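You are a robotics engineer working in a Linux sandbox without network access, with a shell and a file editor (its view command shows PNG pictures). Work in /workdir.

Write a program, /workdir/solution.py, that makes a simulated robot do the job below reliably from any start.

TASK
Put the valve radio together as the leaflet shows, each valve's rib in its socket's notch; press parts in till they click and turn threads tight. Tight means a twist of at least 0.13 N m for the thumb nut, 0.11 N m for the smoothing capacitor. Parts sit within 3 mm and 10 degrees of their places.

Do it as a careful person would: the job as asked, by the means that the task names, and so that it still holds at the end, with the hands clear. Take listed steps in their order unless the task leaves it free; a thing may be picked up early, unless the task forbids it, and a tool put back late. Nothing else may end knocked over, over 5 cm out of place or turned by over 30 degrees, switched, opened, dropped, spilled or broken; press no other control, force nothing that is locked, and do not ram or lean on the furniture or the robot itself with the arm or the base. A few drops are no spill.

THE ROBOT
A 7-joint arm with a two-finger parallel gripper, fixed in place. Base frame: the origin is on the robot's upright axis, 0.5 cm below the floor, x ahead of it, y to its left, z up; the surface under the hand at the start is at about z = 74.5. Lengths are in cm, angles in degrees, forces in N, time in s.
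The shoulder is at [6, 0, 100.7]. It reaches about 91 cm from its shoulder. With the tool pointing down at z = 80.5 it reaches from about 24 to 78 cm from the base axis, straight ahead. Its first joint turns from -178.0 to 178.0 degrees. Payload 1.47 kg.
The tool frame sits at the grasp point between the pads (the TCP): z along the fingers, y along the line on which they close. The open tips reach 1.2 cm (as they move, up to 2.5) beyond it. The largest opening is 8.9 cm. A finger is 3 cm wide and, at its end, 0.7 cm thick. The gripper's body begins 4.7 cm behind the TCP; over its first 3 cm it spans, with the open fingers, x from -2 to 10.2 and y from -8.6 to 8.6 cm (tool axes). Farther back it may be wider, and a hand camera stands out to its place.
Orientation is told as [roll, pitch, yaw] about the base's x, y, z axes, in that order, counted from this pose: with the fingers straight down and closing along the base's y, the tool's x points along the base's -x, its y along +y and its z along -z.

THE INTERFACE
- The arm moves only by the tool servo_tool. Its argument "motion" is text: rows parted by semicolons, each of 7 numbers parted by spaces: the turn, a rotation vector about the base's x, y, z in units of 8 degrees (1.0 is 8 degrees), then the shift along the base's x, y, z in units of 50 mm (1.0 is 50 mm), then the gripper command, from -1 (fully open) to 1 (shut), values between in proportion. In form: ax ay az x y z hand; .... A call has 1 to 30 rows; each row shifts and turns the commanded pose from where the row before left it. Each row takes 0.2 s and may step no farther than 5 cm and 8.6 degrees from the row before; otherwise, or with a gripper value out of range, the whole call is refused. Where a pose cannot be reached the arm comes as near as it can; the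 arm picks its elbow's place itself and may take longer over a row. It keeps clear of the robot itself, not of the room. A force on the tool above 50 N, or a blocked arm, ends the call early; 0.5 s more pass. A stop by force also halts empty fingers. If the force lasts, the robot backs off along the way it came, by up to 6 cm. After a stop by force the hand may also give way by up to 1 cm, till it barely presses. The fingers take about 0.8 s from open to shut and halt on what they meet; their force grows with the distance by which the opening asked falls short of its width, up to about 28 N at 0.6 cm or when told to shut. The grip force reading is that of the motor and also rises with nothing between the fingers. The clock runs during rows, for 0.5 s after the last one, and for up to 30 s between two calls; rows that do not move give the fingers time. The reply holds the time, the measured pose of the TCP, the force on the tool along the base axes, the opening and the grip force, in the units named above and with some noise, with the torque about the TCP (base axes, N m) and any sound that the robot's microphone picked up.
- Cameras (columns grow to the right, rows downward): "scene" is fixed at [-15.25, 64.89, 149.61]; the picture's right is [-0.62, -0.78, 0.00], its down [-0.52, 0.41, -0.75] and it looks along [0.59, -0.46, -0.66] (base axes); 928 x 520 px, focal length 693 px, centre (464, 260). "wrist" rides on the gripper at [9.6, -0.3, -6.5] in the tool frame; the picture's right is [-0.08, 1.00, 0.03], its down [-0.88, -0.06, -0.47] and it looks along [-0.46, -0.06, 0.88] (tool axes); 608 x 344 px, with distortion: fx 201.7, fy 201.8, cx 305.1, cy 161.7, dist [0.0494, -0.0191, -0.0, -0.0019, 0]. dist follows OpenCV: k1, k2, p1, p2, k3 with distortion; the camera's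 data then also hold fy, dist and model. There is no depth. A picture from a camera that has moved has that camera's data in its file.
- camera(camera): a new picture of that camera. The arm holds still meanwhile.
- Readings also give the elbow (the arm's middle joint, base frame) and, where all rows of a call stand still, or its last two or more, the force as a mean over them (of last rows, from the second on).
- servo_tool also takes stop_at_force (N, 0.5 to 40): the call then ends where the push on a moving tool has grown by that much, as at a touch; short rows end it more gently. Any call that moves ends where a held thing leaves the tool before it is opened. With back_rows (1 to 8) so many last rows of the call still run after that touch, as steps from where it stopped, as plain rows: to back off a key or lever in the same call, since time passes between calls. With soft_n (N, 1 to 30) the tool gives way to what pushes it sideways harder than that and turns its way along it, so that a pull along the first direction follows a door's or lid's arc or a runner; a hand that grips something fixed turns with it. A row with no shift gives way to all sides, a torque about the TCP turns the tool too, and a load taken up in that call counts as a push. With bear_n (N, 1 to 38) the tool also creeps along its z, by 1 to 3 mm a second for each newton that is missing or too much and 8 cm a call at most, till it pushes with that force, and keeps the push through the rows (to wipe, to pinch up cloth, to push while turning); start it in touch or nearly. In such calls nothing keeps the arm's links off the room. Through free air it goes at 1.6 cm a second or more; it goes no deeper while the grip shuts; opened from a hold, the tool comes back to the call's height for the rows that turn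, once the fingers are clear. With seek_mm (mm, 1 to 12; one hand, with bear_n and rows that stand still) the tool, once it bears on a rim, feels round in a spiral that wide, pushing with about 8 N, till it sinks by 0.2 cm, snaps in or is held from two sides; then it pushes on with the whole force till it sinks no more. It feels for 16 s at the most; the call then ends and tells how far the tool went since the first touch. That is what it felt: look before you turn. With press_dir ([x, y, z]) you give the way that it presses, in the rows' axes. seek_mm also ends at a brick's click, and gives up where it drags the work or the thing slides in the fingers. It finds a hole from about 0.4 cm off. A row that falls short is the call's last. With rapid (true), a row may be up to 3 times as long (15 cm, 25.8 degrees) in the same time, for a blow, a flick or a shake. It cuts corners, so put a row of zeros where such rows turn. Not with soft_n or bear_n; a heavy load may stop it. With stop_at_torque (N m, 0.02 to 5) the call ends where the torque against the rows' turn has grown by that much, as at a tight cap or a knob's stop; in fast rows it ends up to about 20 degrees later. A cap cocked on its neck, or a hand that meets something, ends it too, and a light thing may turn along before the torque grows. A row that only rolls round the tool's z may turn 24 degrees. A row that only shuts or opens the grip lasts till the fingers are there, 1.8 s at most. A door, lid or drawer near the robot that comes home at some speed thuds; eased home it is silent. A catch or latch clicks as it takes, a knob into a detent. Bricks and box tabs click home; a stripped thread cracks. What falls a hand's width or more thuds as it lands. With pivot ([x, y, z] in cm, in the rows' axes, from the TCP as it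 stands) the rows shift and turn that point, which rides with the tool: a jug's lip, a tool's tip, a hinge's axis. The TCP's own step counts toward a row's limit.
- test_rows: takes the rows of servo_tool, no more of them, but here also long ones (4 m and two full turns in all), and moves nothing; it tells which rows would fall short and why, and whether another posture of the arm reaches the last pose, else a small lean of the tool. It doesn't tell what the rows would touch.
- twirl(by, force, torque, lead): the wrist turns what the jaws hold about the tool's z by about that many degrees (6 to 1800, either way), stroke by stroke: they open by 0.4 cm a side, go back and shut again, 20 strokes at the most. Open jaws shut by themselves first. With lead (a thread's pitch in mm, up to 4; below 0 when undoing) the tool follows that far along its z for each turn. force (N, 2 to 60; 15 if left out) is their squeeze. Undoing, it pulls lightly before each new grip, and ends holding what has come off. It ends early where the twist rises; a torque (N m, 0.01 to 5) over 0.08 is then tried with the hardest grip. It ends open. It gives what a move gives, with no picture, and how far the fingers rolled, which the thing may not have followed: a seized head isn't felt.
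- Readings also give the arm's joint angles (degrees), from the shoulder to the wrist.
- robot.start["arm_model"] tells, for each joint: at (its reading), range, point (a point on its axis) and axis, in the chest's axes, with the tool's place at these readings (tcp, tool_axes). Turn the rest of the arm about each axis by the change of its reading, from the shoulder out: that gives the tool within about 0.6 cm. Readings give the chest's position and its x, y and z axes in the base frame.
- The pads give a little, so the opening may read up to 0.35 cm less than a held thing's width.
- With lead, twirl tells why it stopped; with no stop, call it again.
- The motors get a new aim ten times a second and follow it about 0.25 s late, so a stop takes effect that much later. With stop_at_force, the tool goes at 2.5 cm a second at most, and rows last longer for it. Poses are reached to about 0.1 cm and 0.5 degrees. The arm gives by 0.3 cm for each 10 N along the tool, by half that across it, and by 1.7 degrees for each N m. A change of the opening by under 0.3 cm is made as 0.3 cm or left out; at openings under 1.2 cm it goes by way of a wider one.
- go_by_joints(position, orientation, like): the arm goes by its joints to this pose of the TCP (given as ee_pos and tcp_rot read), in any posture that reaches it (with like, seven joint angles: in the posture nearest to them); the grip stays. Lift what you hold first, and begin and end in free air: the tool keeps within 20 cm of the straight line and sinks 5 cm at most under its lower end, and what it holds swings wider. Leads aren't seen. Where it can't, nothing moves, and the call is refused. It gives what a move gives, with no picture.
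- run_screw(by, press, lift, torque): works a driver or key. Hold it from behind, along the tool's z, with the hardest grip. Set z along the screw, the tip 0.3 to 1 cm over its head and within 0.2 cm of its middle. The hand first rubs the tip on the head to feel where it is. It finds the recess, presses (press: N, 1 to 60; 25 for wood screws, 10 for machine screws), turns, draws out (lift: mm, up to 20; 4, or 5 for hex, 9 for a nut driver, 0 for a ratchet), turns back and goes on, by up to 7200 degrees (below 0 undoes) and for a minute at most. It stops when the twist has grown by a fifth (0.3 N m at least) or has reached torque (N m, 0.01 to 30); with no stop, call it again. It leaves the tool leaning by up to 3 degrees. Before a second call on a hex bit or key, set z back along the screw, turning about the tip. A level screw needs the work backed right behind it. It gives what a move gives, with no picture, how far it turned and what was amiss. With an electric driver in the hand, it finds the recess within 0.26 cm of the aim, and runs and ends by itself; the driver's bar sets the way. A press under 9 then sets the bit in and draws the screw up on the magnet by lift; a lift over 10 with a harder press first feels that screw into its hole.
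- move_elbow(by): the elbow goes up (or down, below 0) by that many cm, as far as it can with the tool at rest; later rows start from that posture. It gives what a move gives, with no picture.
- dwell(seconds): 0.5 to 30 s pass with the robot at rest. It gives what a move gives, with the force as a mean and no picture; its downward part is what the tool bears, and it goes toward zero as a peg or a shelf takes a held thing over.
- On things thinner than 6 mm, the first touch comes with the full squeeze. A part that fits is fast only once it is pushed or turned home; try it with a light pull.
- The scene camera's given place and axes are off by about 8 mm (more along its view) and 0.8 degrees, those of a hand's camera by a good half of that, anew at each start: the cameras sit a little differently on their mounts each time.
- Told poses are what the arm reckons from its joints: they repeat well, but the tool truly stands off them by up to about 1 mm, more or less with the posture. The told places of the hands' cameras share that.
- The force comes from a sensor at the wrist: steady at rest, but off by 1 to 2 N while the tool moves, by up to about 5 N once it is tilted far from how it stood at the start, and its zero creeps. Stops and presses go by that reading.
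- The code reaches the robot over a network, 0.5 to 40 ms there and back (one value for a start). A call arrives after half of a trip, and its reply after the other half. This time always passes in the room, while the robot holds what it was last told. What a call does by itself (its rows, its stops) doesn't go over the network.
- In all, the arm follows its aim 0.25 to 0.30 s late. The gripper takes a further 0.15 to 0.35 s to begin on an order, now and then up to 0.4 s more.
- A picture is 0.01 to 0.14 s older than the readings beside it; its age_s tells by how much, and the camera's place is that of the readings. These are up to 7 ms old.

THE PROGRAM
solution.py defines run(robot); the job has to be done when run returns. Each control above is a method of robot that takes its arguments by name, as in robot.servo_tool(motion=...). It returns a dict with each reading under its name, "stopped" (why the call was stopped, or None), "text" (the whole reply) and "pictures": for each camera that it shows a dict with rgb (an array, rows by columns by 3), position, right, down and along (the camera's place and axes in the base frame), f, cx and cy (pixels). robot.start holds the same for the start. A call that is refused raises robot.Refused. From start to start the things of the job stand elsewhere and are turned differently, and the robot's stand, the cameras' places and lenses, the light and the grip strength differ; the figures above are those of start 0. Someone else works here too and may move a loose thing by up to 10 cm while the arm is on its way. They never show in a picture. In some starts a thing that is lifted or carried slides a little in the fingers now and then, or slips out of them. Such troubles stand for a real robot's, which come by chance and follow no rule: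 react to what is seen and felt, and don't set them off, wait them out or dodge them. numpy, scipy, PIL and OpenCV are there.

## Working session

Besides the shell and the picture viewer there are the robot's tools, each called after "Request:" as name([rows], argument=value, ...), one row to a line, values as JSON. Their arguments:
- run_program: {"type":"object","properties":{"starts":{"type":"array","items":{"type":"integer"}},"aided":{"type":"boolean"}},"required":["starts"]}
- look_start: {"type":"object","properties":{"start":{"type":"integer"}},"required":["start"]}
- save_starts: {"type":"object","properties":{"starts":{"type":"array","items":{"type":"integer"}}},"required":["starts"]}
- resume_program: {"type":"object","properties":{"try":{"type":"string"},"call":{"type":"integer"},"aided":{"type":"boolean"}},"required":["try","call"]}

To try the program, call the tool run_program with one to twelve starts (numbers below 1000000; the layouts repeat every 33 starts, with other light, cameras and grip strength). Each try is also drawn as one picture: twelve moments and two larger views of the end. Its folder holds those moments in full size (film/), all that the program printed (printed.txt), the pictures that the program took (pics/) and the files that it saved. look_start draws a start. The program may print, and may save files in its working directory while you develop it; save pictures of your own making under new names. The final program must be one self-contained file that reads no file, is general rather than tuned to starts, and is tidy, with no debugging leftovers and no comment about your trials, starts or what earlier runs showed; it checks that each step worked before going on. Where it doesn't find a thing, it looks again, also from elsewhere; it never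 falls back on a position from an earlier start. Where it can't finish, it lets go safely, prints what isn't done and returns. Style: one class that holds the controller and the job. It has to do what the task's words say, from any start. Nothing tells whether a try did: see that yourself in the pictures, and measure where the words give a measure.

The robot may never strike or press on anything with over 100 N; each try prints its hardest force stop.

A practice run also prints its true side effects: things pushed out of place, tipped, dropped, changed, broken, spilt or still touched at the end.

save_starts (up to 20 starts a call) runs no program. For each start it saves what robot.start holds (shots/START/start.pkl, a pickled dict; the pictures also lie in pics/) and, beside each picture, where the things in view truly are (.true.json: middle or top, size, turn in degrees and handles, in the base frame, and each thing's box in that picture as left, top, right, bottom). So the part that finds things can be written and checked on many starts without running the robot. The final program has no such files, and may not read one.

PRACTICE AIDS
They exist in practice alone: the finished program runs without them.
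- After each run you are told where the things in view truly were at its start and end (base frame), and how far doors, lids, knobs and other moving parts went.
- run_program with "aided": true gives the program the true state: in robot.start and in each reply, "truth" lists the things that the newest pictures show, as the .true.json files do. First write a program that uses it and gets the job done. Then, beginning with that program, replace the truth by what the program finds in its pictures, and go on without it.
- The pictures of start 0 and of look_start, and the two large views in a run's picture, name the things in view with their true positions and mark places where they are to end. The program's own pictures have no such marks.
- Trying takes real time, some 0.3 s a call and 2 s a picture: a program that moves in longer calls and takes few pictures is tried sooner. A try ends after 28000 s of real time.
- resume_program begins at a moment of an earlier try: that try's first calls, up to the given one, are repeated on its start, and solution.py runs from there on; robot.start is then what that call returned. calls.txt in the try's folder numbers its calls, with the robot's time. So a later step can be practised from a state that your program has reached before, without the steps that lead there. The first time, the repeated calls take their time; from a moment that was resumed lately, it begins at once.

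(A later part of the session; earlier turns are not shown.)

View /workdir/v/m.png

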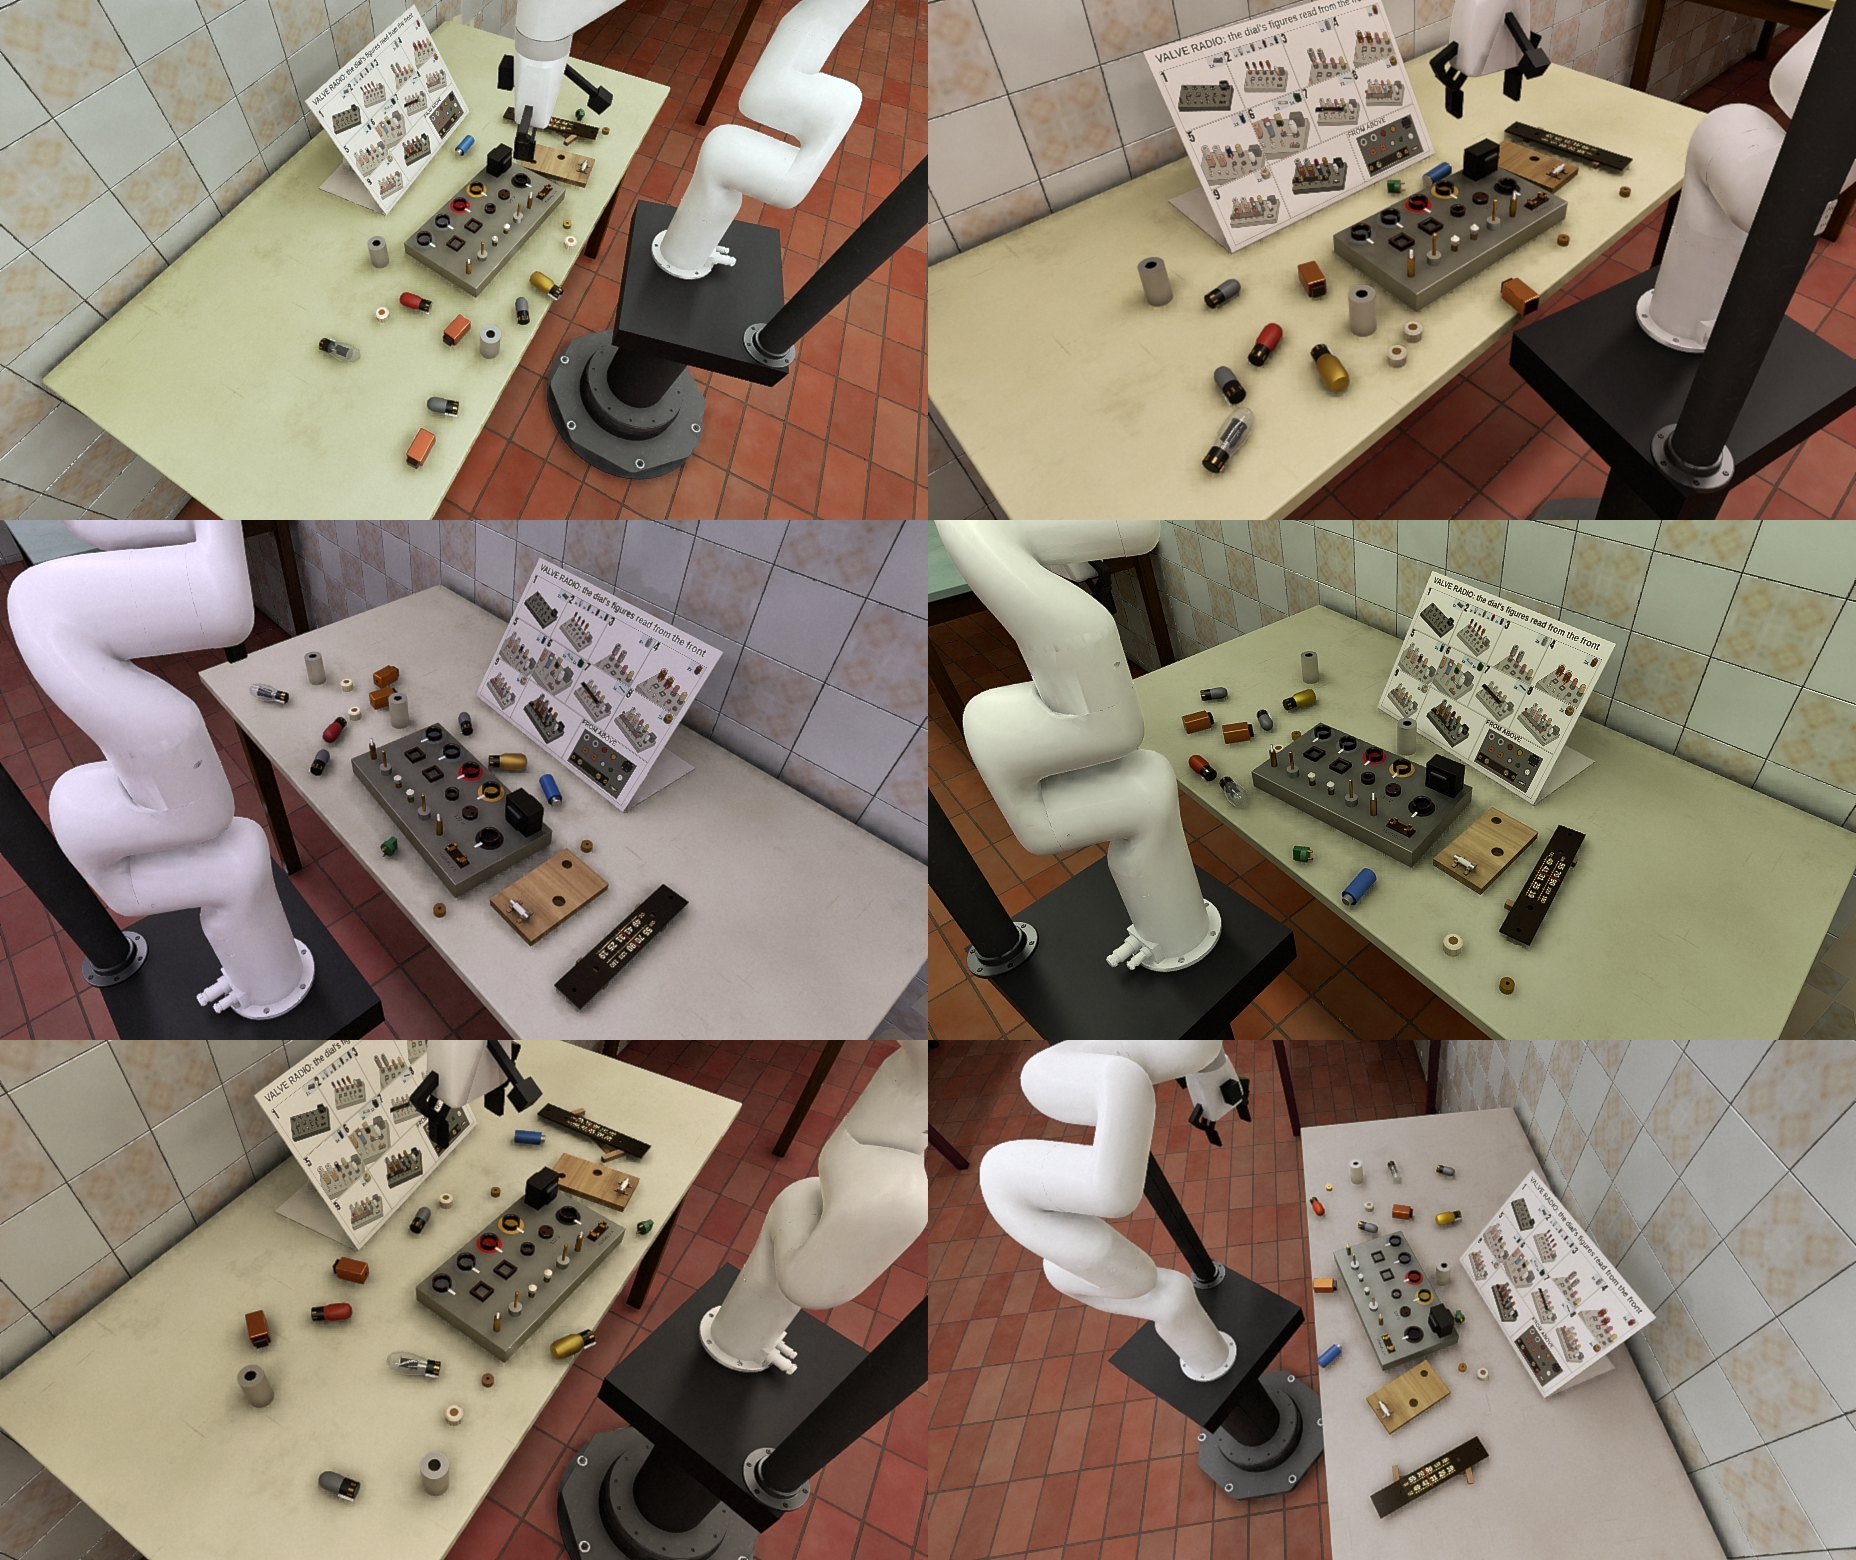

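```bash
cd /workdir; mkdir -p dev; cat > dev/base0.py <<'EOF'
import numpy as np, cv2, pickle, os, time
from scipy.spatial.transform import Rotation as Rot
R0 = np.diag([-1.0, 1.0, -1.0])
def unit(v):
    v = np.asarray(v, float); return v / np.linalg.norm(v)
def rz(a): return Rot.from_euler('z', a, degrees=True).as_matrix()
def rot(axis, a): return Rot.from_rotvec(unit(axis) * np.radians(a)).as_matrix()
def R_of(rpy): return Rot.from_euler('xyz', rpy, degrees=True).as_matrix() @ R0
def rpy_of(R): return Rot.from_matrix(R @ R0.T).as_euler('xyz', degrees=True)
class Cam:
    def __init__(s, p):
        s.p = np.array(p['position'], float)
        s.R = np.array([p['right'], p['down'], p['along']], float)
        s.K = np.array([[p['f'], 0, p['cx']], [0, p.get('fy', p['f']), p['cy']], [0, 0, 1.0]])
        s.d = np.array(p.get('dist', np.zeros(5)), float)
        s.rgb = p.get('rgb')
    def proj(s, P):
        P = np.asarray(P, float)
        q = (P - s.p) @ s.R.T
        x, y = q[..., 0] / q[..., 2], q[..., 1] / q[..., 2]
        k1, k2, p1, p2, k3 = s.d
        r = x * x + y * y
        g = 1 + r * (k1 + r * (k2 + r * k3))
        u = x * g + 2 * p1 * x * y + p2 * (r + 2 * x * x)
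        v = y * g + p1 * (r + 2 * y * y) + 2 * p2 * x * y
        return np.stack([u * s.K[0, 0] + s.K[0, 2], v * s.K[1, 1] + s.K[1, 2]], -1)
    def ray(s, uv):
        uv = np.asarray(uv, float)
        n = cv2.undistortPointsIter(uv.reshape(-1, 1, 2), s.K, s.d, None, None, (3, 50, 1e-8)).reshape(-1, 2)
        d = np.c_[n, np.ones(len(n))] @ s.R
        return (d / np.linalg.norm(d, axis=1)[:, None]).reshape(uv.shape[:-1] + (3,))
    def hit(s, uv, z):
        d = s.ray(uv)
        return s.p + d * ((z - s.p[2]) / d[..., 2:3])
def tri(cams, uvs):
    A = np.zeros((3, 3)); b = np.zeros(3)
    for c, uv in zip(cams, uvs):
        d = c.ray(uv); M = np.eye(3) - np.outer(d, d); A += M; b += M @ c.p
    return np.linalg.solve(A, b)
EOF
python3 -c "
import sys; sys.path.insert(0,'dev')
from base0 import *
st=pickle.load(open('shots/0/start.pkl','rb'))
s=Cam(st['pictures']['scene']);w=Cam(st['pictures']['wrist'])
print(s.hit([[336,238],[527,153],[281,190]],74.5))
print(w.hit([[305,208],[130,220]],74.5))
for k in list(range(35)):
    st=pickle.load(open(f'shots/{k}/start.pkl','rb'))
    p=st['pictures']['wrist']; R=R_of(st['tcp_rot']); w=Cam(p)
    print(k,((w.p-st['ee_pos'])@R).round(2),(w.R@R).round(2).tolist(),p['f'],p['dist'],p['model'],p['rgb'].shape, st['pictures']['scene']['rgb'].shape, 'dist' in st['pictures']['scene'], st['chest position'])
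"

```

```text
[[ 68.70895986  25.86418167  74.5       ]
 [ 68.01282989 -17.09796788  74.5       ]
 [ 86.97227784  26.71135633  74.5       ]]
[[ 67.434964    25.7854394   74.5       ]
 [ 68.55340265 -22.27938362  74.5       ]]
0 [ 9.51 -0.32 -6.49] [[-0.08, 1.0, 0.03], [-0.88, -0.06, -0.47], [-0.46, -0.06, 0.88]] 201.7 [ 0.0494 -0.0191 -0.     -0.0019  0.    ] radial (344, 608, 3) (520, 928, 3) False [-0.0, 0.0, 100.7]
1 [ 8.99 -0.45 -6.14] [[0.06, 1.0, 0.03], [-0.85, 0.07, -0.52], [-0.52, 0.01, 0.85]] 192.4 [ 0.0477 -0.0159  0.0009 -0.0012  0.    ] radial (344, 608, 3) (520, 928, 3) False [0.0, -0.0, 100.71]
2 [ 9.46  0.1  -6.56] [[-0.05, 1.0, -0.07], [-0.86, -0.08, -0.5], [-0.51, 0.04, 0.86]] 209.3 [ 0.0717 -0.0267  0.0013  0.0007  0.    ] radial (344, 608, 3) (520, 928, 3) False [-0.01, -0.0, 100.71]
3 [ 8.62  0.17 -6.26] [[0.04, 1.0, -0.02], [-0.86, 0.02, -0.52], [-0.52, 0.03, 0.86]] 170.3 [ 0.085  -0.0195 -0.0023  0.0001  0.    ] radial (344, 608, 3) (520, 928, 3) False [-0.01, 0.01, 100.68]
4 [ 8.67  0.23 -6.18] [[0.04, 1.0, -0.05], [-0.86, 0.01, -0.51], [-0.51, 0.06, 0.86]] 186.3 [ 0.0558  0.0105  0.0007 -0.0001  0.    ] radial (344, 608, 3) (520, 928, 3) False [0.0, 0.0, 100.69]
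5 [ 8.49  0.51 -6.2 ] [[-0.11, 0.99, 0.0], [-0.89, -0.1, -0.45], [-0.45, -0.05, 0.89]] 194.9 [ 0.0663 -0.0208  0.0015 -0.0009  0.    ] radial (344, 608, 3) (520, 928, 3) False [0.01, -0.01, 100.69]
6 [ 9.04 -0.3  -6.26] [[-0.04, 1.0, -0.08], [-0.82, -0.08, -0.56], [-0.57, 0.04, 0.82]] 198.5 [ 0.1    -0.0314 -0.002  -0.0011  0.    ] radial (344, 608, 3) (520, 928, 3) False [-0.0, 0.01, 100.71]
7 [ 8.53 -0.64 -6.06] [[-0.04, 1.0, 0.01], [-0.86, -0.03, -0.51], [-0.51, -0.03, 0.86]] 143.8 [ 0.0541 -0.0078 -0.0013  0.0015  0.    ] radial (344, 608, 3) (520, 928, 3) False [0.01, -0.02, 100.72]
8 [ 9.25 -0.07 -6.22] [[-0.06, 1.0, 0.04], [-0.88, -0.03, -0.48], [-0.47, -0.07, 0.88]] 167.4 [ 0.0671 -0.0092 -0.0014  0.0004  0.    ] radial (344, 608, 3) (520, 928, 3) False [-0.0, -0.0, 100.67]
9 [ 8.98 -0.32 -6.09] [[-0.03, 1.0, -0.09], [-0.83, -0.07, -0.55], [-0.55, 0.06, 0.83]] 199.6 [ 0.0821 -0.0268 -0.0002  0.0005  0.    ] radial (344, 608, 3) (520, 928, 3) False [0.0, -0.01, 100.71]
10 [ 9.07 -0.08 -5.99] [[0.06, 1.0, 0.07], [-0.86, 0.09, -0.49], [-0.5, -0.04, 0.87]] 152.2 [ 0.0644 -0.0073 -0.0016 -0.0001  0.    ] radial (344, 608, 3) (520, 928, 3) False [-0.01, 0.0, 100.69]
11 [ 8.58 -0.61 -6.15] [[-0.02, 1.0, -0.02], [-0.85, -0.03, -0.52], [-0.52, 0.01, 0.85]] 185.6 [ 0.1    -0.0254 -0.0019  0.0001  0.    ] radial (344, 608, 3) (520, 928, 3) False [-0.0, 0.01, 100.71]
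12 [ 8.84 -0.47 -6.21] [[-0.02, 1.0, -0.05], [-0.86, -0.04, -0.5], [-0.51, 0.03, 0.86]] 172.1 [ 0.0868 -0.0179  0.0005 -0.0018  0.    ] radial (344, 608, 3) (520, 928, 3) False [0.0, 0.01, 100.7]
13 [ 9.  -0.  -6.5] [[-0.02, 1.0, -0.01], [-0.82, -0.02, -0.57], [-0.57, -0.0, 0.82]] 167.2 [ 0.0811 -0.0174  0.0008 -0.0007  0.    ] radial (344, 608, 3) (520, 928, 3) False [0.03, 0.01, 100.7]
14 [ 9.2 -0.  -6.1] [[0.08, 1.0, 0.02], [-0.86, 0.08, -0.51], [-0.51, 0.02, 0.86]] 196.9 [ 0.0585 -0.0199 -0.0009 -0.0003  0.    ] radial (344, 608, 3) (520, 928, 3) False [-0.01, 0.0, 100.71]
15 [ 8.91 -0.56 -6.57] [[-0.03, 1.0, 0.04], [-0.83, -0.0, -0.55], [-0.55, -0.05, 0.83]] 162.5 [ 0.0526 -0.0054  0.0014  0.0014  0.    ] radial (344, 608, 3) (520, 928, 3) False [-0.01, -0.0, 100.7]
16 [ 9.13 -0.05 -6.57] [[-0.09, 0.99, -0.04], [-0.87, -0.1, -0.47], [-0.48, -0.0, 0.88]] 139.7 [ 0.052  -0.0045 -0.0003 -0.001   0.    ] radial (344, 608, 3) (520, 928, 3) False [-0.02, -0.0, 100.69]
17 [ 8.75 -0.39 -6.16] [[0.03, 1.0, -0.02], [-0.88, 0.01, -0.47], [-0.47, 0.04, 0.88]] 202.9 [ 0.0803 -0.0267 -0.0013  0.      0.    ] radial (344, 608, 3) (520, 928, 3) False [0.01, -0.01, 100.72]
18 [ 8.86  0.14 -6.46] [[-0.0, 1.0, 0.06], [-0.87, 0.03, -0.49], [-0.49, -0.05, 0.87]] 136.2 [ 0.1    -0.0131 -0.002  -0.0011  0.    ] radial (344, 608, 3) (520, 928, 3) False [-0.01, -0.0, 100.7]
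19 [ 9.31  0.29 -6.44] [[-0.07, 1.0, -0.02], [-0.89, -0.07, -0.45], [-0.45, -0.01, 0.89]] 142.0 [ 0.1    -0.0155  0.0006 -0.0007  0.    ] radial (344, 608, 3) (520, 928, 3) False [0.02, -0.02, 100.69]
20 [ 8.86  0.31 -6.37] [[-0.08, 1.0, -0.05], [-0.83, -0.1, -0.55], [-0.55, -0.0, 0.83]] 153.0 [ 0.0796 -0.008   0.      0.0005  0.    ] radial (344, 608, 3) (520, 928, 3) False [0.01, 0.0, 100.71]
21 [ 8.52 -0.08 -6.49] [[0.04, 1.0, -0.05], [-0.88, 0.02, -0.48], [-0.48, 0.06, 0.87]] 192.9 [ 0.0638 -0.02    0.0009  0.0004  0.    ] radial (344, 608, 3) (520, 928, 3) False [0.01, 0.0, 100.7]
22 [ 8.53  0.26 -6.22] [[-0.07, 1.0, 0.02], [-0.85, -0.05, -0.53], [-0.53, -0.05, 0.85]] 166.2 [ 0.0919 -0.0166 -0.0002 -0.0011  0.    ] radial (344, 608, 3) (520, 928, 3) False [-0.01, -0.01, 100.7]
23 [ 9.19 -0.29 -6.46] [[0.08, 1.0, 0.05], [-0.87, 0.09, -0.48], [-0.48, -0.01, 0.88]] 212.7 [ 0.1    -0.0364  0.0018 -0.0004  0.    ] radial (344, 608, 3) (520, 928, 3) False [0.0, -0.0, 100.7]
24 [ 8.59 -0.47 -6.13] [[-0.05, 1.0, -0.03], [-0.88, -0.06, -0.47], [-0.48, 0.01, 0.88]] 193.8 [ 0.0676 -0.0222  0.0002 -0.0017  0.    ] radial (344, 608, 3) (520, 928, 3) False [0.0, 0.0, 100.7]
25 [ 9.22  0.27 -6.09] [[-0.08, 1.0, -0.01], [-0.89, -0.08, -0.46], [-0.45, -0.03, 0.89]] 165.8 [ 0.0529 -0.0054 -0.0009  0.      0.    ] radial (344, 608, 3) (520, 928, 3) False [0.01, -0.0, 100.68]
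26 [ 8.83 -0.54 -6.38] [[-0.02, 1.0, -0.03], [-0.85, -0.03, -0.53], [-0.53, 0.02, 0.85]] 200.5 [ 0.0946 -0.029   0.0001 -0.0001  0.    ] radial (344, 608, 3) (520, 928, 3) False [0.01, 0.02, 100.7]
27 [ 9.34 -0.1  -6.51] [[-0.06, 0.99, -0.09], [-0.85, -0.1, -0.52], [-0.53, 0.05, 0.85]] 221.9 [ 0.1    -0.0413 -0.0011 -0.001   0.    ] radial (344, 608, 3) (520, 928, 3) False [0.01, 0.01, 100.71]
28 [ 9.07 -0.19 -6.49] [[-0.11, 0.99, 0.0], [-0.84, -0.09, -0.53], [-0.53, -0.06, 0.85]] 150.5 [ 0.0678 -0.0054  0.0009  0.0001  0.    ] radial (344, 608, 3) (520, 928, 3) False [0.0, -0.01, 100.68]
29 [ 9.24 -0.52 -6.13] [[0.04, 1.0, -0.04], [-0.88, 0.02, -0.47], [-0.47, 0.06, 0.88]] 218.9 [ 0.1    -0.0404 -0.0025  0.0006  0.    ] radial (344, 608, 3) (520, 928, 3) False [0.02, 0.01, 100.7]
30 [ 8.85 -0.22 -6.02] [[0.03, 1.0, -0.0], [-0.87, 0.02, -0.5], [-0.5, 0.02, 0.87]] 184.6 [ 0.0561 -0.017   0.0017  0.0003  0.    ] radial (344, 608, 3) (520, 928, 3) False [-0.01, -0.01, 100.69]
31 [ 8.67 -0.63 -6.29] [[-0.0, 1.0, 0.03], [-0.9, 0.01, -0.45], [-0.45, -0.03, 0.89]] 143.6 [ 0.0478 -0.0054 -0.0009 -0.0006  0.    ] radial (344, 608, 3) (520, 928, 3) False [-0.0, -0.01, 100.7]
32 [ 8.94  0.12 -6.03] [[-0.0, 1.0, -0.01], [-0.85, -0.01, -0.52], [-0.52, 0.01, 0.85]] 206.1 [ 0.1    -0.033  -0.      0.0001  0.    ] radial (344, 608, 3) (520, 928, 3) False [-0.01, -0.0, 100.69]
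33 [ 8.52 -0.41 -6.42] [[0.01, 1.0, -0.01], [-0.89, 0.0, -0.46], [-0.46, 0.01, 0.89]] 145.5 [ 0.0559 -0.0086  0.0001 -0.0001  0.    ] radial (344, 608, 3) (520, 928, 3) False [-0.0, 0.02, 100.71]
34 [ 8.8   0.36 -6.5 ] [[0.0, 1.0, -0.03], [-0.82, -0.02, -0.57], [-0.57, 0.03, 0.82]] 223.0 [ 0.0481 -0.0255 -0.0009  0.0009  0.    ] radial (344, 608, 3) (520, 928, 3) False [0.01, 0.03, 100.7]
```

```bash
cd /workdir; cat > dev/arm0.py <<'EOF'
class Arm:
    def __init__(s, robot):
        s.r = robot; s.last = robot.start; s.g = -1.0; s.n = 0
    @property
    def p(s): return np.array(s.last['ee_pos'], float)
    @property
    def R(s): return R_of(s.last['tcp_rot'])
    def rows(s, p0, Ra, p1, Rb, step=4.0, astep=8.0, g=None):
        w = np.degrees(Rot.from_matrix(Rb @ Ra.T).as_rotvec()); d = np.asarray(p1, float) - p0
        n = int(max(1, np.ceil(np.linalg.norm(d) / step), np.ceil(np.linalg.norm(w) / astep)))
        return [np.r_[w / 8 / n, d / 5 / n, s.g if g is None else g]] * n
    def send(s, rows, **k):
        for i in range(0, len(rows), 30):
            s.last = s.r.servo_tool(motion='; '.join(' '.join('%.5f' % x for x in r) for r in rows[i:i + 30]), **k)
            if s.last['stopped']: print('STOP', s.last['stopped']); break
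        return s.last
    def go(s, p, R=None, step=4.0, astep=8.0, **k):
        R = s.R if R is None else R
        s.send(s.rows(s.p, s.R, p, R, step, astep), **k)
        print('go', np.round(p, 2), 'err', (s.p - p).round(2), np.degrees(Rot.from_matrix(s.R @ R.T).as_rotvec()).round(2), 'F', s.last['force'], 'q', s.last['joint angles'], 't', s.last['t'])
    def snap(s, name, cam='wrist'):
        r = s.r.camera(camera=cam)
        pickle.dump(r, open('%s.pkl' % name, 'wb'))
        return r
EOF
cat dev/base0.py dev/arm0.py > solution.py; cat >> solution.py <<'EOF'
def run(robot):
    print(os.getcwd(), os.listdir('.'))
    a = Arm(robot)
    a.go([45, 5, 115], R_of([0, -20, 0]))
    print(a.last['text']); print(list(a.last.keys()), list(a.last['pictures'].keys()))
    r = a.snap('a0'); print(r['text'], list(r.keys()))
    a.go([50, 20, 112], R_of([0, -20, 0])); a.snap('a1')
    a.go([50, -10, 112], R_of([0, -20, 0])); a.snap('a2')
    a.snap('s0', 'scene')
    for i, (x, y) in enumerate([(44, -2), (46, 10), (48, 21)]):
        a.go([x, y, 88], R_of([0, 0, -12])); a.snap('c%d' % i)
    print(robot.test_rows(motion='0 -5 0 0 0 0 -1; 0 -5 0 0 0 0 -1; 0 0 0 10 0 0 -1'))
EOF
```

```text
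(no output)
```

Request:
run_program(starts=[0], aided=true)

```text
start 0: the program ran to its end; ended at 11 s after 14 calls; force stops 0; side effects: none; picture: runs/005_start0/film.png
truly, at the start (base frame, cm): radio chassis middle [42.2, 9.7, 78.9], turned -102.0 degrees; round shield middle [54.5, 42.3, 77.6], turned -120.0 degrees; round shield middle [41.4, 45.3, 77.6], turned -58.0 degrees; dial plate middle [35.9, -29.9, 75.9], turned 14.0 degrees; grey radio valve middle [34.7, 36.2, 75.7], turned -137.0 degrees; grey radio valve middle [43.6, 35.2, 75.7], turned -140.0 degrees; red radio valve middle [66.9, 36.6, 75.8], turned 155.0 degrees; gold radio valve middle [59.4, 18.7, 76.0], turned 9.0 degrees; clear radio valve middle [57.5, 33.6, 76.1], turned -48.0 degrees; square coil can middle [25.2, 22.3, 75.9], turned 166.0 degrees; cream knob middle [27.2, -18.3, 75.4], turned -160.0 degrees; thumb nut middle [59.2, -1.2, 75.1], turned 54.0 degrees; square coil can middle [40.3, 54.6, 75.9], turned 178.0 degrees; cream knob middle [28.5, 36.8, 75.4], turned 80.0 degrees; thumb nut middle [28.2, 9.2, 75.1], turned -62.0 degrees; smoothing capacitor middle [49.9, -18.9, 76.3], turned -11.0 degrees
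truly, at the end (base frame, cm): radio chassis middle [42.2, 9.7, 78.9], turned -102.0 degrees; round shield middle [54.5, 42.3, 77.6], turned -120.0 degrees; round shield middle [41.4, 45.3, 77.6], turned -58.0 degrees; dial plate middle [35.9, -29.9, 75.9], turned 14.0 degrees; grey radio valve middle [34.7, 36.2, 75.7], turned -137.0 degrees; grey radio valve middle [43.6, 35.2, 75.7], turned -140.0 degrees; red radio valve middle [66.9, 36.6, 75.8], turned 155.0 degrees; gold radio valve middle [59.4, 18.7, 76.0], turned 9.0 degrees; clear radio valve middle [57.5, 33.6, 76.1], turned -48.0 degrees; square coil can middle [25.2, 22.3, 75.9], turned 166.0 degrees; cream knob middle [27.2, -18.3, 75.4], turned -160.0 degrees; thumb nut middle [59.2, -1.2, 75.1], turned 54.0 degrees; square coil can middle [40.3, 54.6, 75.9], turned 178.0 degrees; cream knob middle [28.5, 36.8, 75.4], turned 80.0 degrees; thumb nut middle [28.2, 9.2, 75.1], turned -62.0 degrees; smoothing capacitor middle [49.9, -18.9, 76.3], turned -11.0 degrees
ne, 'text': 'would fall short: row 3 (row 3: the arm is stretched; short by 5.4 cm and 0.0 degrees; no clear posture reaches the last pose from here)', 'would fall short': 'row 3 (row 3: the arm is stretched; short by 5.4 cm and 0.0 degrees; no clear posture reaches the last pose from here)', 'truth': [{'name': 'radio chassis', 'centre': [42.2, 9.7, 78.9], 'size': [34.1, 18.9, 8.9], 'yaw': -102.0, 'tilt': 0, 'foot_top_z': [74.5, 83.4]}, {'name': 'round shield', 'centre': [54.5, 42.3, 77.6], 'size': [3.6, 3.6, 6.2], 'yaw': -120.0, 'tilt': 0, 'foot_top_z': [74.5, 80.7]}, {'name': 'round shield', 'centre': [41.4, 45.3, 77.6], 'size': [3.6, 3.6, 6.2], 'yaw': -58.0, 'tilt': 0, 'foot_top_z': [74.5, 80.7]}, {'name': 'dial plate', 'centre': [35.9, -29.9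, 75.9], 'size': [24.6, 4.5, 0.5], 'yaw': 14.0, 'tilt': 0, 'foot_top_z': [75.7, 76.2]}, {'name': 'grey radio valve', 'centre': [34.7, 36.2, 75.7], 'size': [2.5, 2.7, 5.5], 'yaw': -137.0, 'tilt': 89, 'foot_top_z': [74.1, 77.3]}, {'name': 'grey radio valve', 'centre': [43.6, 35.2, 75.7], 'size': [2.5, 2.7, 5.5], 'yaw': -140.0, 'tilt': 89, 'foot_top_z': [73.8, 77.5]}, {'name': 'red radio valve', 'centre': [66.9, 36.6, 75.8], 'size': [2.8, 2.9, 6.4], 'yaw': 155.0, 'tilt': 87, 'foot_top_z': [73.7, 78.0]}, {'name': 'gold radio valve', 'centre': [59.4, 18.7, 76.0], 'size': [3.1, 3.1, 7.2], 'yaw': 9.0, 'tilt': 90, 'foot_top_z': [74.2, 77.9]}, {'name': 'clear radio valve', 'centre': [57.5, 33.6, 76.1], 'size': [3.4, 3.4, 8.1], 'yaw': -48.0, 'tilt': 83, 'foot_top_z': [73.6, 78.6]}, {'name': 'square coil can', 'centre': [25.2, 22.3, 75.9], 'size': [2.8, 2.8, 5.7], 'yaw': 166.0, 'tilt': 90, 'foot_top_z': [74.5, 77.3]}, {'name': 'cream knob', 'centre': [27.2, -18.3, 75.4], 'size': [2.6, 2.6, 1.8], 'yaw': -160.0, 'tilt': 0, 'foot_top_z': [74.5, 76.3]}, {'name': 'thumb nut', 'centre': [59.2, -1.2, 75.1], 'size': [1.7, 1.7, 1.1], 'yaw': 54.0, 'tilt': 0, 'foot_top_z': [74.5, 75.6]}, {'name': 'square coil can', 'centre': [40.3, 54.6, 75.9], 'size': [2.8, 2.8, 5.7], 'yaw': 178.0, 'tilt': 90, 'foot_top_z': [74.5, 77.3]}, {'name': 'cream knob', 'centre': [28.5, 36.8, 75.4], 'size': [2.6, 2.6, 1.8], 'yaw': 80.0, 'tilt': 0, 'foot_top_z': [74.5, 76.3]}, {'name': 'thumb nut', 'centre': [28.2, 9.2, 75.1], 'size': [1.7, 1.7, 1.1], 'yaw': -62.0, 'tilt': 0, 'foot_top_z': [74.5, 75.6]}, {'name': 'smoothing capacitor', 'centre': [49.9, -18.9, 76.3], 'size': [2.6, 2.6, 6.3], 'yaw': -11.0, 'tilt': 100, 'foot_top_z': [74.5, 78.2]}], 'pictures': {}}
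```

```bash
cd /workdir; ls -R runs/005_start0; cut -c1-400 runs/005_start0/printed.txt; cut -c1-200 runs/005_start0/calls.txt
```

```text
runs/005_start0:
a0.pkl
a1.pkl
a2.pkl
c0.pkl
c1.pkl
c2.pkl
calls.txt
film
film.png
pics
printed.txt
s0.pkl
solution.py

runs/005_start0/film:
00_0s.png
01_0s.png
02_6s.png
03_6s.png
04_6s.png
05_6s.png
06_6s.png
07_11s.png
08_11s.png
09_11s.png
10_11s.png
11_11s.png

runs/005_start0/pics:
000_scene.json
000_scene.png
000_wrist.json
000_wrist.png
002_wrist.json
002_wrist.png
004_wrist.json
004_wrist.png
007_wrist.json
007_wrist.png
008_scene.json
008_scene.png
010_wrist.json
010_wrist.png
012_wrist.json
012_wrist.png
015_wrist.json
015_wrist.png
/workdir/runs/005_start0 ['.link', 'solution.py', 'printed.txt', 'pics']
go [ 45   5 115] err [ 0.06 -0.06 -0.03] [ 0.19 -0.2   0.07] F [-0.1, -0.5, 0.3] q [29.2, -32.3, -14.2, 121.9, -13.5, 70.4, -161.8] t 2.1
t: 2.1
ee_pos: [45.06, 4.94, 114.97]
tcp_rot: [0.2, -20.2, 0.0]
force: [-0.1, -0.5, 0.3]
torque: [0.07, 0.01, 0.02]
opening: 8.88
grasp_force: 0.1
joint angles: [29.2, -32.3, -14.2, 121.9, -13.5, 70.4, -161.8]
elbow: [-3.32, -6.7, 128.2]
joints allow a turn about the tool's z of: [270.0, -50.0]
chest position: [-0.0, 0.0, 100.7]
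chest axes: [[1.0, -0.0001, 0.0], [0.0001, 1.0, 0.0], [0.0, 0.0, 1.0]]
['stopped', 'text', 't', 'ee_pos', 'tcp_rot', 'force', 'torque', 'opening', 'grasp_force', 'joint angles', 'elbow', "joints allow a turn about the tool's z of", 'chest position', 'chest axes', 'truth', 'pictures'] []
taken ['stopped', 'text', 'taken', 'truth', 'pictures']
go [ 50  20 112] err [0.01 0.04 0.08] [-0.09  0.1  -0.23] F [0.2, -0.5, 0.6] q [34.0, -12.8, -4.7, 111.1, -11.9, 64.7, -147.1] t 3.6
go [ 50 -10 112] err [-0.01  0.06 -0.07] [0.09 0.2  0.23] F [-0.2, -0.2, 0.4] q [42.1, -30.8, -43.6, 117.8, -22.2, 66.1, -175.4] t 5.8
go [44 -2 88] err [-0.09 -0.06  0.  ] [-0.34 -0.13 -0.3 ] F [-0.2, -0.3, 0.3] q [48.6, -15.8, -51.0, 142.8, -16.8, 48.5, -157.7] t 7.8
go [46 10 88] err [0.06 0.02 0.  ] [0.14 0.18 0.3 ] F [0.2, -0.3, 0.1] q [58.0, -5.1, -43.7, 136.4, -4.5, 47.5, -150.8] t 9.1
go [48 21 88] err [-0.01 -0.15 -0.01] [ 0.06 -0.22  0.  ] F [-0.4, -0.8, -0.2] q [62.1, 7.4, -36.4, 125.0, 5.7, 48.9, -145.8] t 11.1
{'stopped': None, 'text': 'would fall short: row 3 (row 3: the arm is stretched; short by 5.4 cm and 0.0 degrees; no clear posture reaches the last pose from here)', 'would fall short': 'row 3 (row 3: the arm is stretched; short by 5.4 cm and 0.0 degrees; no clear posture reaches the last pose from here)', 'truth': [{'name': 'radio chassis', 'centre': [42.2, 9.7, 78.9], 'size': [34.1, 18.9, 8.9], 
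1 2.1 s servo_tool
2 2.1 s camera
3 3.6 s servo_tool
4 3.7 s camera
5 5.8 s servo_tool
6 5.8 s camera
7 5.8 s camera
8 7.8 s servo_tool
9 7.8 s camera
10 9.1 s servo_tool
11 9.1 s camera
12 11.1 s servo_tool
13 11.1 s camera
14 11.1 s test_rows
```

View /workdir/runs/005_start0/film.png

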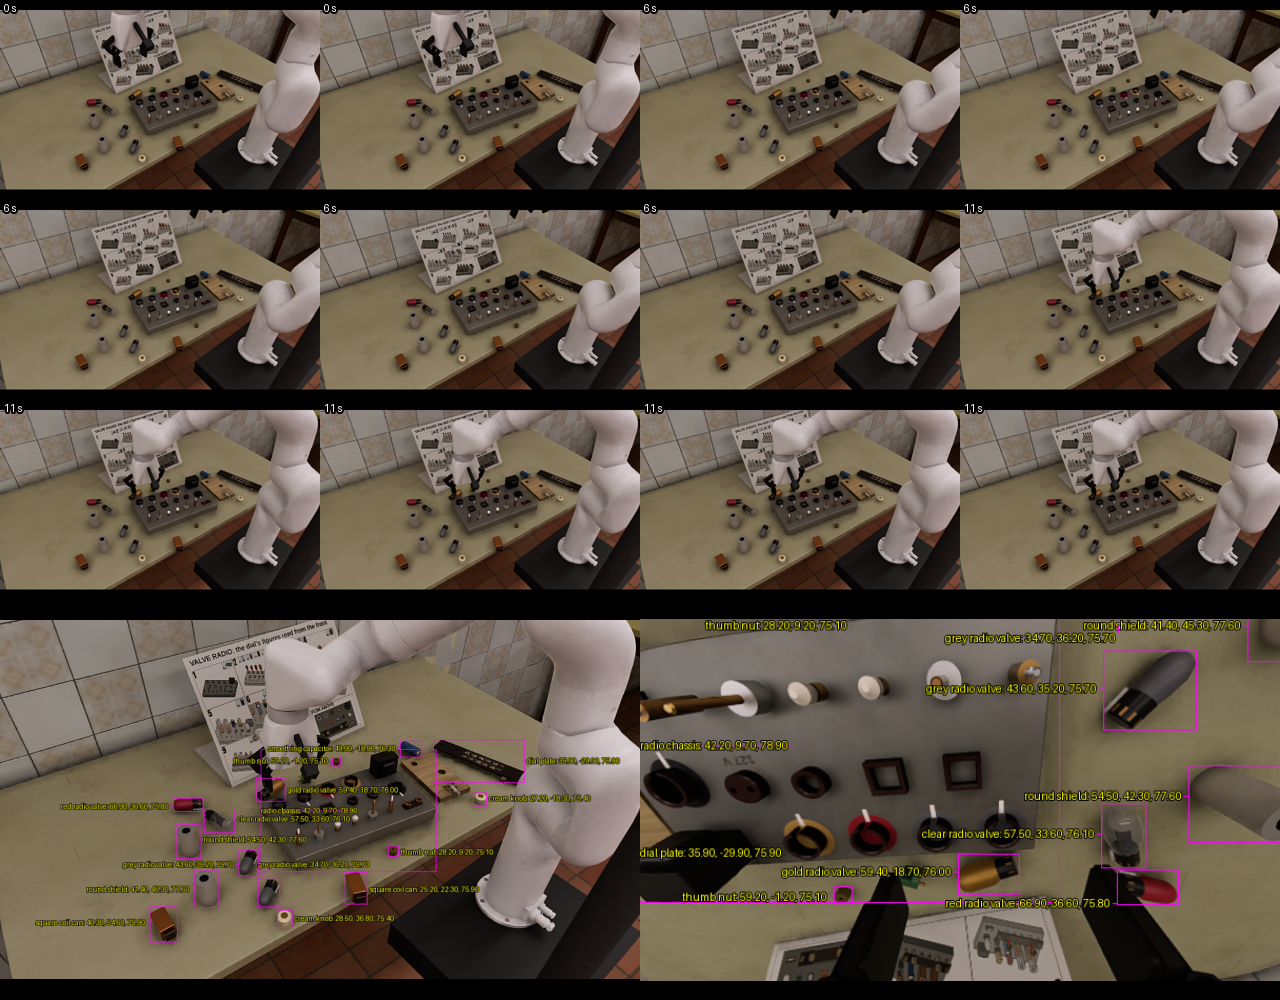

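```bash
cd /workdir; cat > dev/mont.py <<'EOF'
import sys, pickle, numpy as np, cv2
def load(f):
    if f.endswith('.pkl'):
        r = pickle.load(open(f,'rb')); return list(r['pictures'].values())[-1]['rgb']
    return cv2.imread(f)[..., ::-1]
def mont(ims, cols, out='v/m.png', scale=1, flip=False, gain=1.0, labels=None):
    o=[]
    for i,im in enumerate(ims):
        if im.ndim==2: im=np.repeat(im[...,None],3,2)
        if flip: im=im[::-1,::-1]
        im=np.clip(im.astype(np.float32)*gain,0,255).astype(np.uint8)
        if scale!=1: im=cv2.resize(im,None,fx=scale,fy=scale,interpolation=cv2.INTER_CUBIC if scale>1 else cv2.INTER_AREA)
        im=np.ascontiguousarray(im)
        if labels: cv2.putText(im,str(labels[i]),(2,12),0,0.42,(0,255,255),1)
        o.append(im)
    h=max(i.shape[0] for i in o); w=max(i.shape[1] for i in o)
    rows=-(-len(o)//cols); M=np.zeros((rows*h,cols*w,3),np.uint8)
    for i,im in enumerate(o): M[i//cols*h:i//cols*h+im.shape[0], i%cols*w:i%cols*w+im.shape[1]]=im
    cv2.imwrite(out,M[...,::-1])
if __name__=='__main__':
    cols,scale,flip,gain=int(sys.argv[1]),float(sys.argv[2]),int(sys.argv[3]),float(sys.argv[4])
    mont([load(f) for f in sys.argv[5:]],cols,scale=scale,flip=flip,gain=gain,labels=[f.split('/')[-1] for f in sys.argv[5:]])
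EOF
python3 dev/mont.py 2 1.5 1 1.3 runs/005_start0/{a0,a1,c0,c1}.pkl
```

```text
(no output)
```

View /workdir/v/m.png

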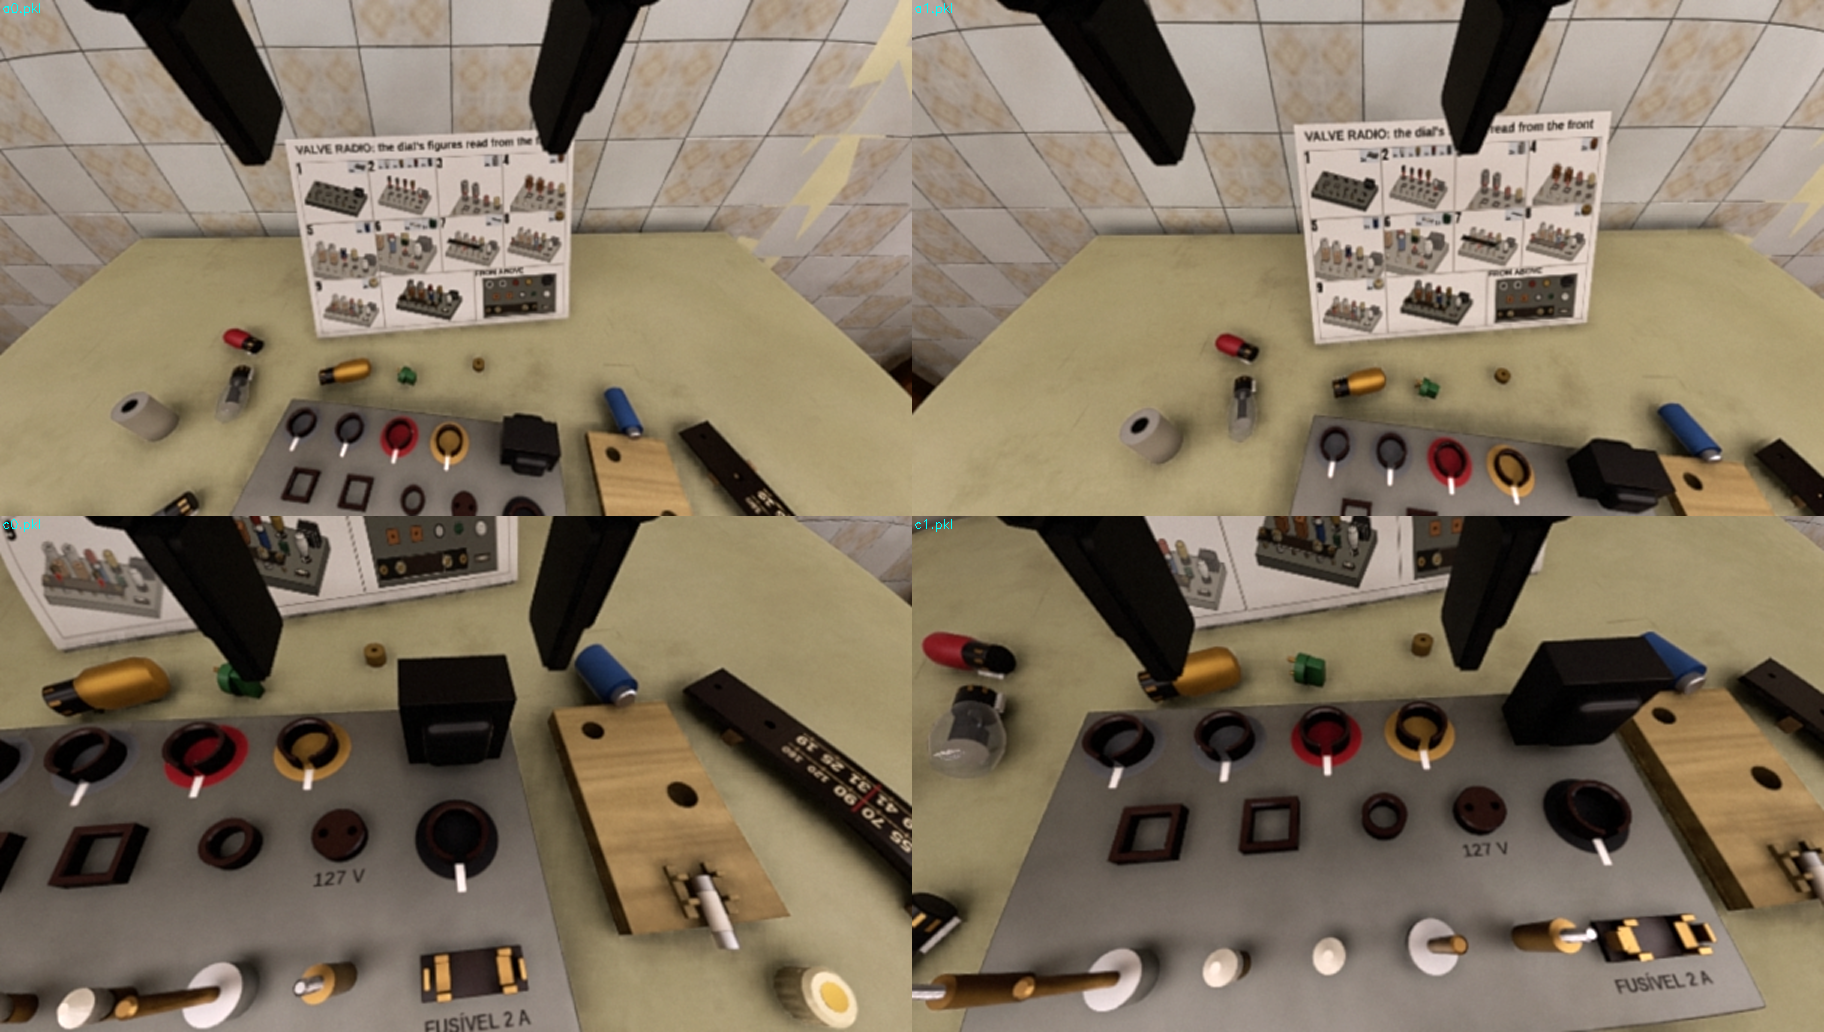

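```bash
cd /workdir; python3 -c "
import sys; sys.path.insert(0,'dev')
from base0 import *
L=lambda n:Cam(pickle.load(open(f'runs/005_start0/{n}.pkl','rb'))['pictures']['wrist'])
a,b=L('a0'),L('a1')
f=lambda x,y:(607-x/1.5,343-y/1.5)
for p,q in [((287,141),(383,125)),((319,337),(402,345)),((569,317),(675,323))]:
    print(tri([a,b],[f(*p),f(*q)]))
"
cat dev/base0.py dev/arm0.py > solution.py; cat >> solution.py <<'EOF'
def run(robot):
    pass
EOF
```

```text
[ 82.3560775   25.0881957  101.90403042]
[67.36811711 25.25728237 73.90904942]
[ 67.03938861 -18.88891315  75.09125841]
```

```bash
cd /workdir; cat dev/base0.py dev/arm0.py > solution.py; cat >> solution.py <<'EOF'
def run(robot):
    a = Arm(robot)
    a.go([45, 10, 115], R_of([0, 0, -90]))
    a.go([45, 10, 115], R_of([0, 0, -180]))
    BL=np.array([68,25.3,74.5]); u=np.array([-0.005,-1,0]); v=unit([14.5,0,27.5]); n=np.cross(u,v)
    R = rot([0,1,0],-70) @ R_of([0,0,180])
    a.go([55,10,110],R)
    k=0
    for row,h in enumerate([23.5,14.5]):
        xs=[6.2,16.8,27.3,37.8]
        for x in (xs if row==0 else xs[::-1]):
            c=BL+u*x+v*h
            a.go(c+n*3.0-v*6.0,R); a.snap('L%d_%d'%(row,xs.index(x)))
    R = rot([0,1,0],-55) @ R_of([0,0,180])
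    for i,x in enumerate([6.2,19,35]):
        a.go(BL+u*x+v*3.5+n*3.5,R); a.snap('L2_%d'%i)
    a.go([55,0,100],R)
EOF
```

```text
(no output)
```

Request:
run_program(starts=[0], aided=true)

```text
start 0: the program ran to its end; ended at 25 s after 26 calls; force stops 0; side effects: none; picture: runs/006_start0/film.png
truly, at the start (base frame, cm): radio chassis middle [42.2, 9.7, 78.9], turned -102.0 degrees; round shield middle [54.5, 42.3, 77.6], turned -120.0 degrees; round shield middle [41.4, 45.3, 77.6], turned -58.0 degrees; dial plate middle [35.9, -29.9, 75.9], turned 14.0 degrees; grey radio valve middle [34.7, 36.2, 75.7], turned -137.0 degrees; grey radio valve middle [43.6, 35.2, 75.7], turned -140.0 degrees; red radio valve middle [66.9, 36.6, 75.8], turned 155.0 degrees; gold radio valve middle [59.4, 18.7, 76.0], turned 9.0 degrees; clear radio valve middle [57.5, 33.6, 76.1], turned -48.0 degrees; square coil can middle [25.2, 22.3, 75.9], turned 166.0 degrees; cream knob middle [27.2, -18.3, 75.4], turned -160.0 degrees; thumb nut middle [59.2, -1.2, 75.1], turned 54.0 degrees; square coil can middle [40.3, 54.6, 75.9], turned 178.0 degrees; cream knob middle [28.5, 36.8, 75.4], turned 80.0 degrees; thumb nut middle [28.2, 9.2, 75.1], turned -62.0 degrees; smoothing capacitor middle [49.9, -18.9, 76.3], turned -11.0 degrees
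truly, at the end (base frame, cm): radio chassis middle [41.9, 15.6, 78.9], turned -99.0 degrees; round shield middle [54.5, 42.3, 77.6], turned -120.0 degrees; round shield middle [41.4, 45.3, 77.6], turned -58.0 degrees; dial plate middle [35.9, -29.9, 75.9], turned 14.0 degrees; grey radio valve middle [34.5, 36.6, 75.7], turned -151.0 degrees; grey radio valve middle [43.6, 35.2, 75.7], turned -139.0 degrees; red radio valve middle [66.9, 36.6, 75.8], turned 155.0 degrees; gold radio valve middle [59.4, 18.7, 76.0], turned 9.0 degrees; clear radio valve middle [57.5, 33.6, 76.1], turned -48.0 degrees; square coil can middle [25.2, 22.3, 75.9], turned 166.0 degrees; cream knob middle [27.2, -18.3, 75.4], turned -160.0 degrees; thumb nut middle [59.2, -1.2, 75.1], turned 54.0 degrees; square coil can middle [40.3, 54.6, 75.9], turned 178.0 degrees; cream knob middle [28.5, 36.8, 75.4], turned 80.0 degrees; thumb nut middle [28.2, 9.2, 75.1], turned -62.0 degrees; smoothing capacitor middle [49.9, -18.9, 76.3], turned -11.0 degrees
go [ 45  10 115] err [ 0.04  0.03 -0.01] [ 0.1 -0.1 -0.1] F [-0.2, -0.7, 0.0] q [22.9, -12.7, -7.2, 100.1, -1.5, 92.3, -74.0] t 2.9
go [ 45  10 115] err [ 0.02  0.05 -0.02] [-0.2  0.  -0.1] F [-0.2, -0.5, 0.1] q [13.6, -12.5, 0.9, 100.0, 0.0, 92.5, 14.5] t 5.9
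go [ 55  10 110] err [0.   0.   0.02] [0.14 0.1  0.38] F [0.1, -0.5, 0.6] q [-41.4, -34.0, 43.8, 153.2, -28.8, -22.2, 47.6] t 8.4
go [73.48 19.11 91.38] err [ 0.   -0.09  0.  ] [-0.17 -0.1  -0.17] F [0.1, -0.2, 0.6] q [-110.9, -61.1, 115.8, 115.6, -3.2, -32.9, 58.4] t 10.4
go [73.42  8.51 91.38] err [-0.02  0.15  0.02] [-0.1  -0.1   0.02] F [0.6, 0.0, 0.6] q [-123.1, -57.8, 116.7, 120.0, -11.9, -45.4, 57.7] t 11.6
go [73.37 -1.99 91.38] err [ 0.04 -0.04 -0.02] [-0.   0.3  0.3] F [0.1, -0.3, 0.5] q [-138.8, -57.5, 117.5, 118.0, -22.2, -55.8, 58.9] t 12.7
go [ 73.32 -12.49  91.38] err [-0.02  0.01  0.06] [ 0.27 -0.1  -0.15] F [0.2, -0.2, 0.5] q [-155.3, -60.3, 118.5, 110.2, -29.9, -63.3, 61.3] t 14.7
go [ 69.12 -12.49  83.42] err [ 0.06 -0.05  0.02] [-0.1  -0.1  -0.18] F [0.5, -0.4, 0.4] q [-155.6, -69.6, 123.4, 116.3, -18.3, -72.8, 54.8] t 16.6
go [69.17 -1.99 83.42] err [ 0.09 -1.13  0.92] [-0.63 -0.9  -1.09] F [0.4, -0.5, 0.4] q [-139.5, -65.8, 124.0, 124.4, -8.5, -65.5, 52.4] t 17.7
STOP stopped in row 3: the arm was blocked (hand on something outside); the commanded pose is now the measured one
go [69.23  8.51 83.42] err [ 0.39 -7.46  1.21] [-0.62 -1.4  -1.09] F [0.1, -0.2, 0.5] q [-133.5, -65.0, 124.4, 125.3, -4.2, -61.7, 51.7] t 18.8
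STOP stopped in row 2: the arm was blocked (hand on something outside); the commanded pose is now the measured one
go [69.28 19.11 83.42] err [  0.27 -18.12   1.39] [-0.94 -1.51 -1.54] F [0.3, -0.5, 0.3] q [-132.7, -65.0, 124.1, 125.7, -3.5, -61.1, 51.5] t 19.7
STOP stopped in row 2: the arm was blocked (hand on something outside); the commanded pose is now the measured one
go [66.51 19.12 79.23] err [  2.95 -17.51   5.68] [ -1.28 -15.81  -1.77] F [0.0, -0.7, 0.8] q [-131.3, -64.1, 123.8, 126.3, -3.6, -59.4, 51.5] t 20.6
go [66.44  6.32 79.23] err [-0.05 -0.26 -0.17] [-0.46  0.2  -0.65] F [0.3, -0.3, 0.4] q [-128.4, -56.8, 127.0, 129.2, -17.0, -46.4, 54.5] t 21.5
go [66.36 -9.68 79.23] err [-0.02 -0.03  0.02] [0.17 0.2  0.55] F [0.3, -0.3, 0.3] q [-153.7, -60.7, 125.7, 121.6, -34.4, -61.0, 55.2] t 22.9
go [ 55   0 100] err [-0.02  0.01 -0.11] [ 0.17 -0.1  -0.15] F [0.3, 0.2, 0.4] q [-79.7, -27.6, 58.4, 147.8, -68.2, -35.4, 71.3] t 24.8
```

```bash
cd /workdir; python3 dev/mont.py 2 1.5 0 1.3 runs/006_start0/{L0_1,L0_3,L1_1,L1_3,L2_1,L2_2}.pkl
```

```text
(no output)
```

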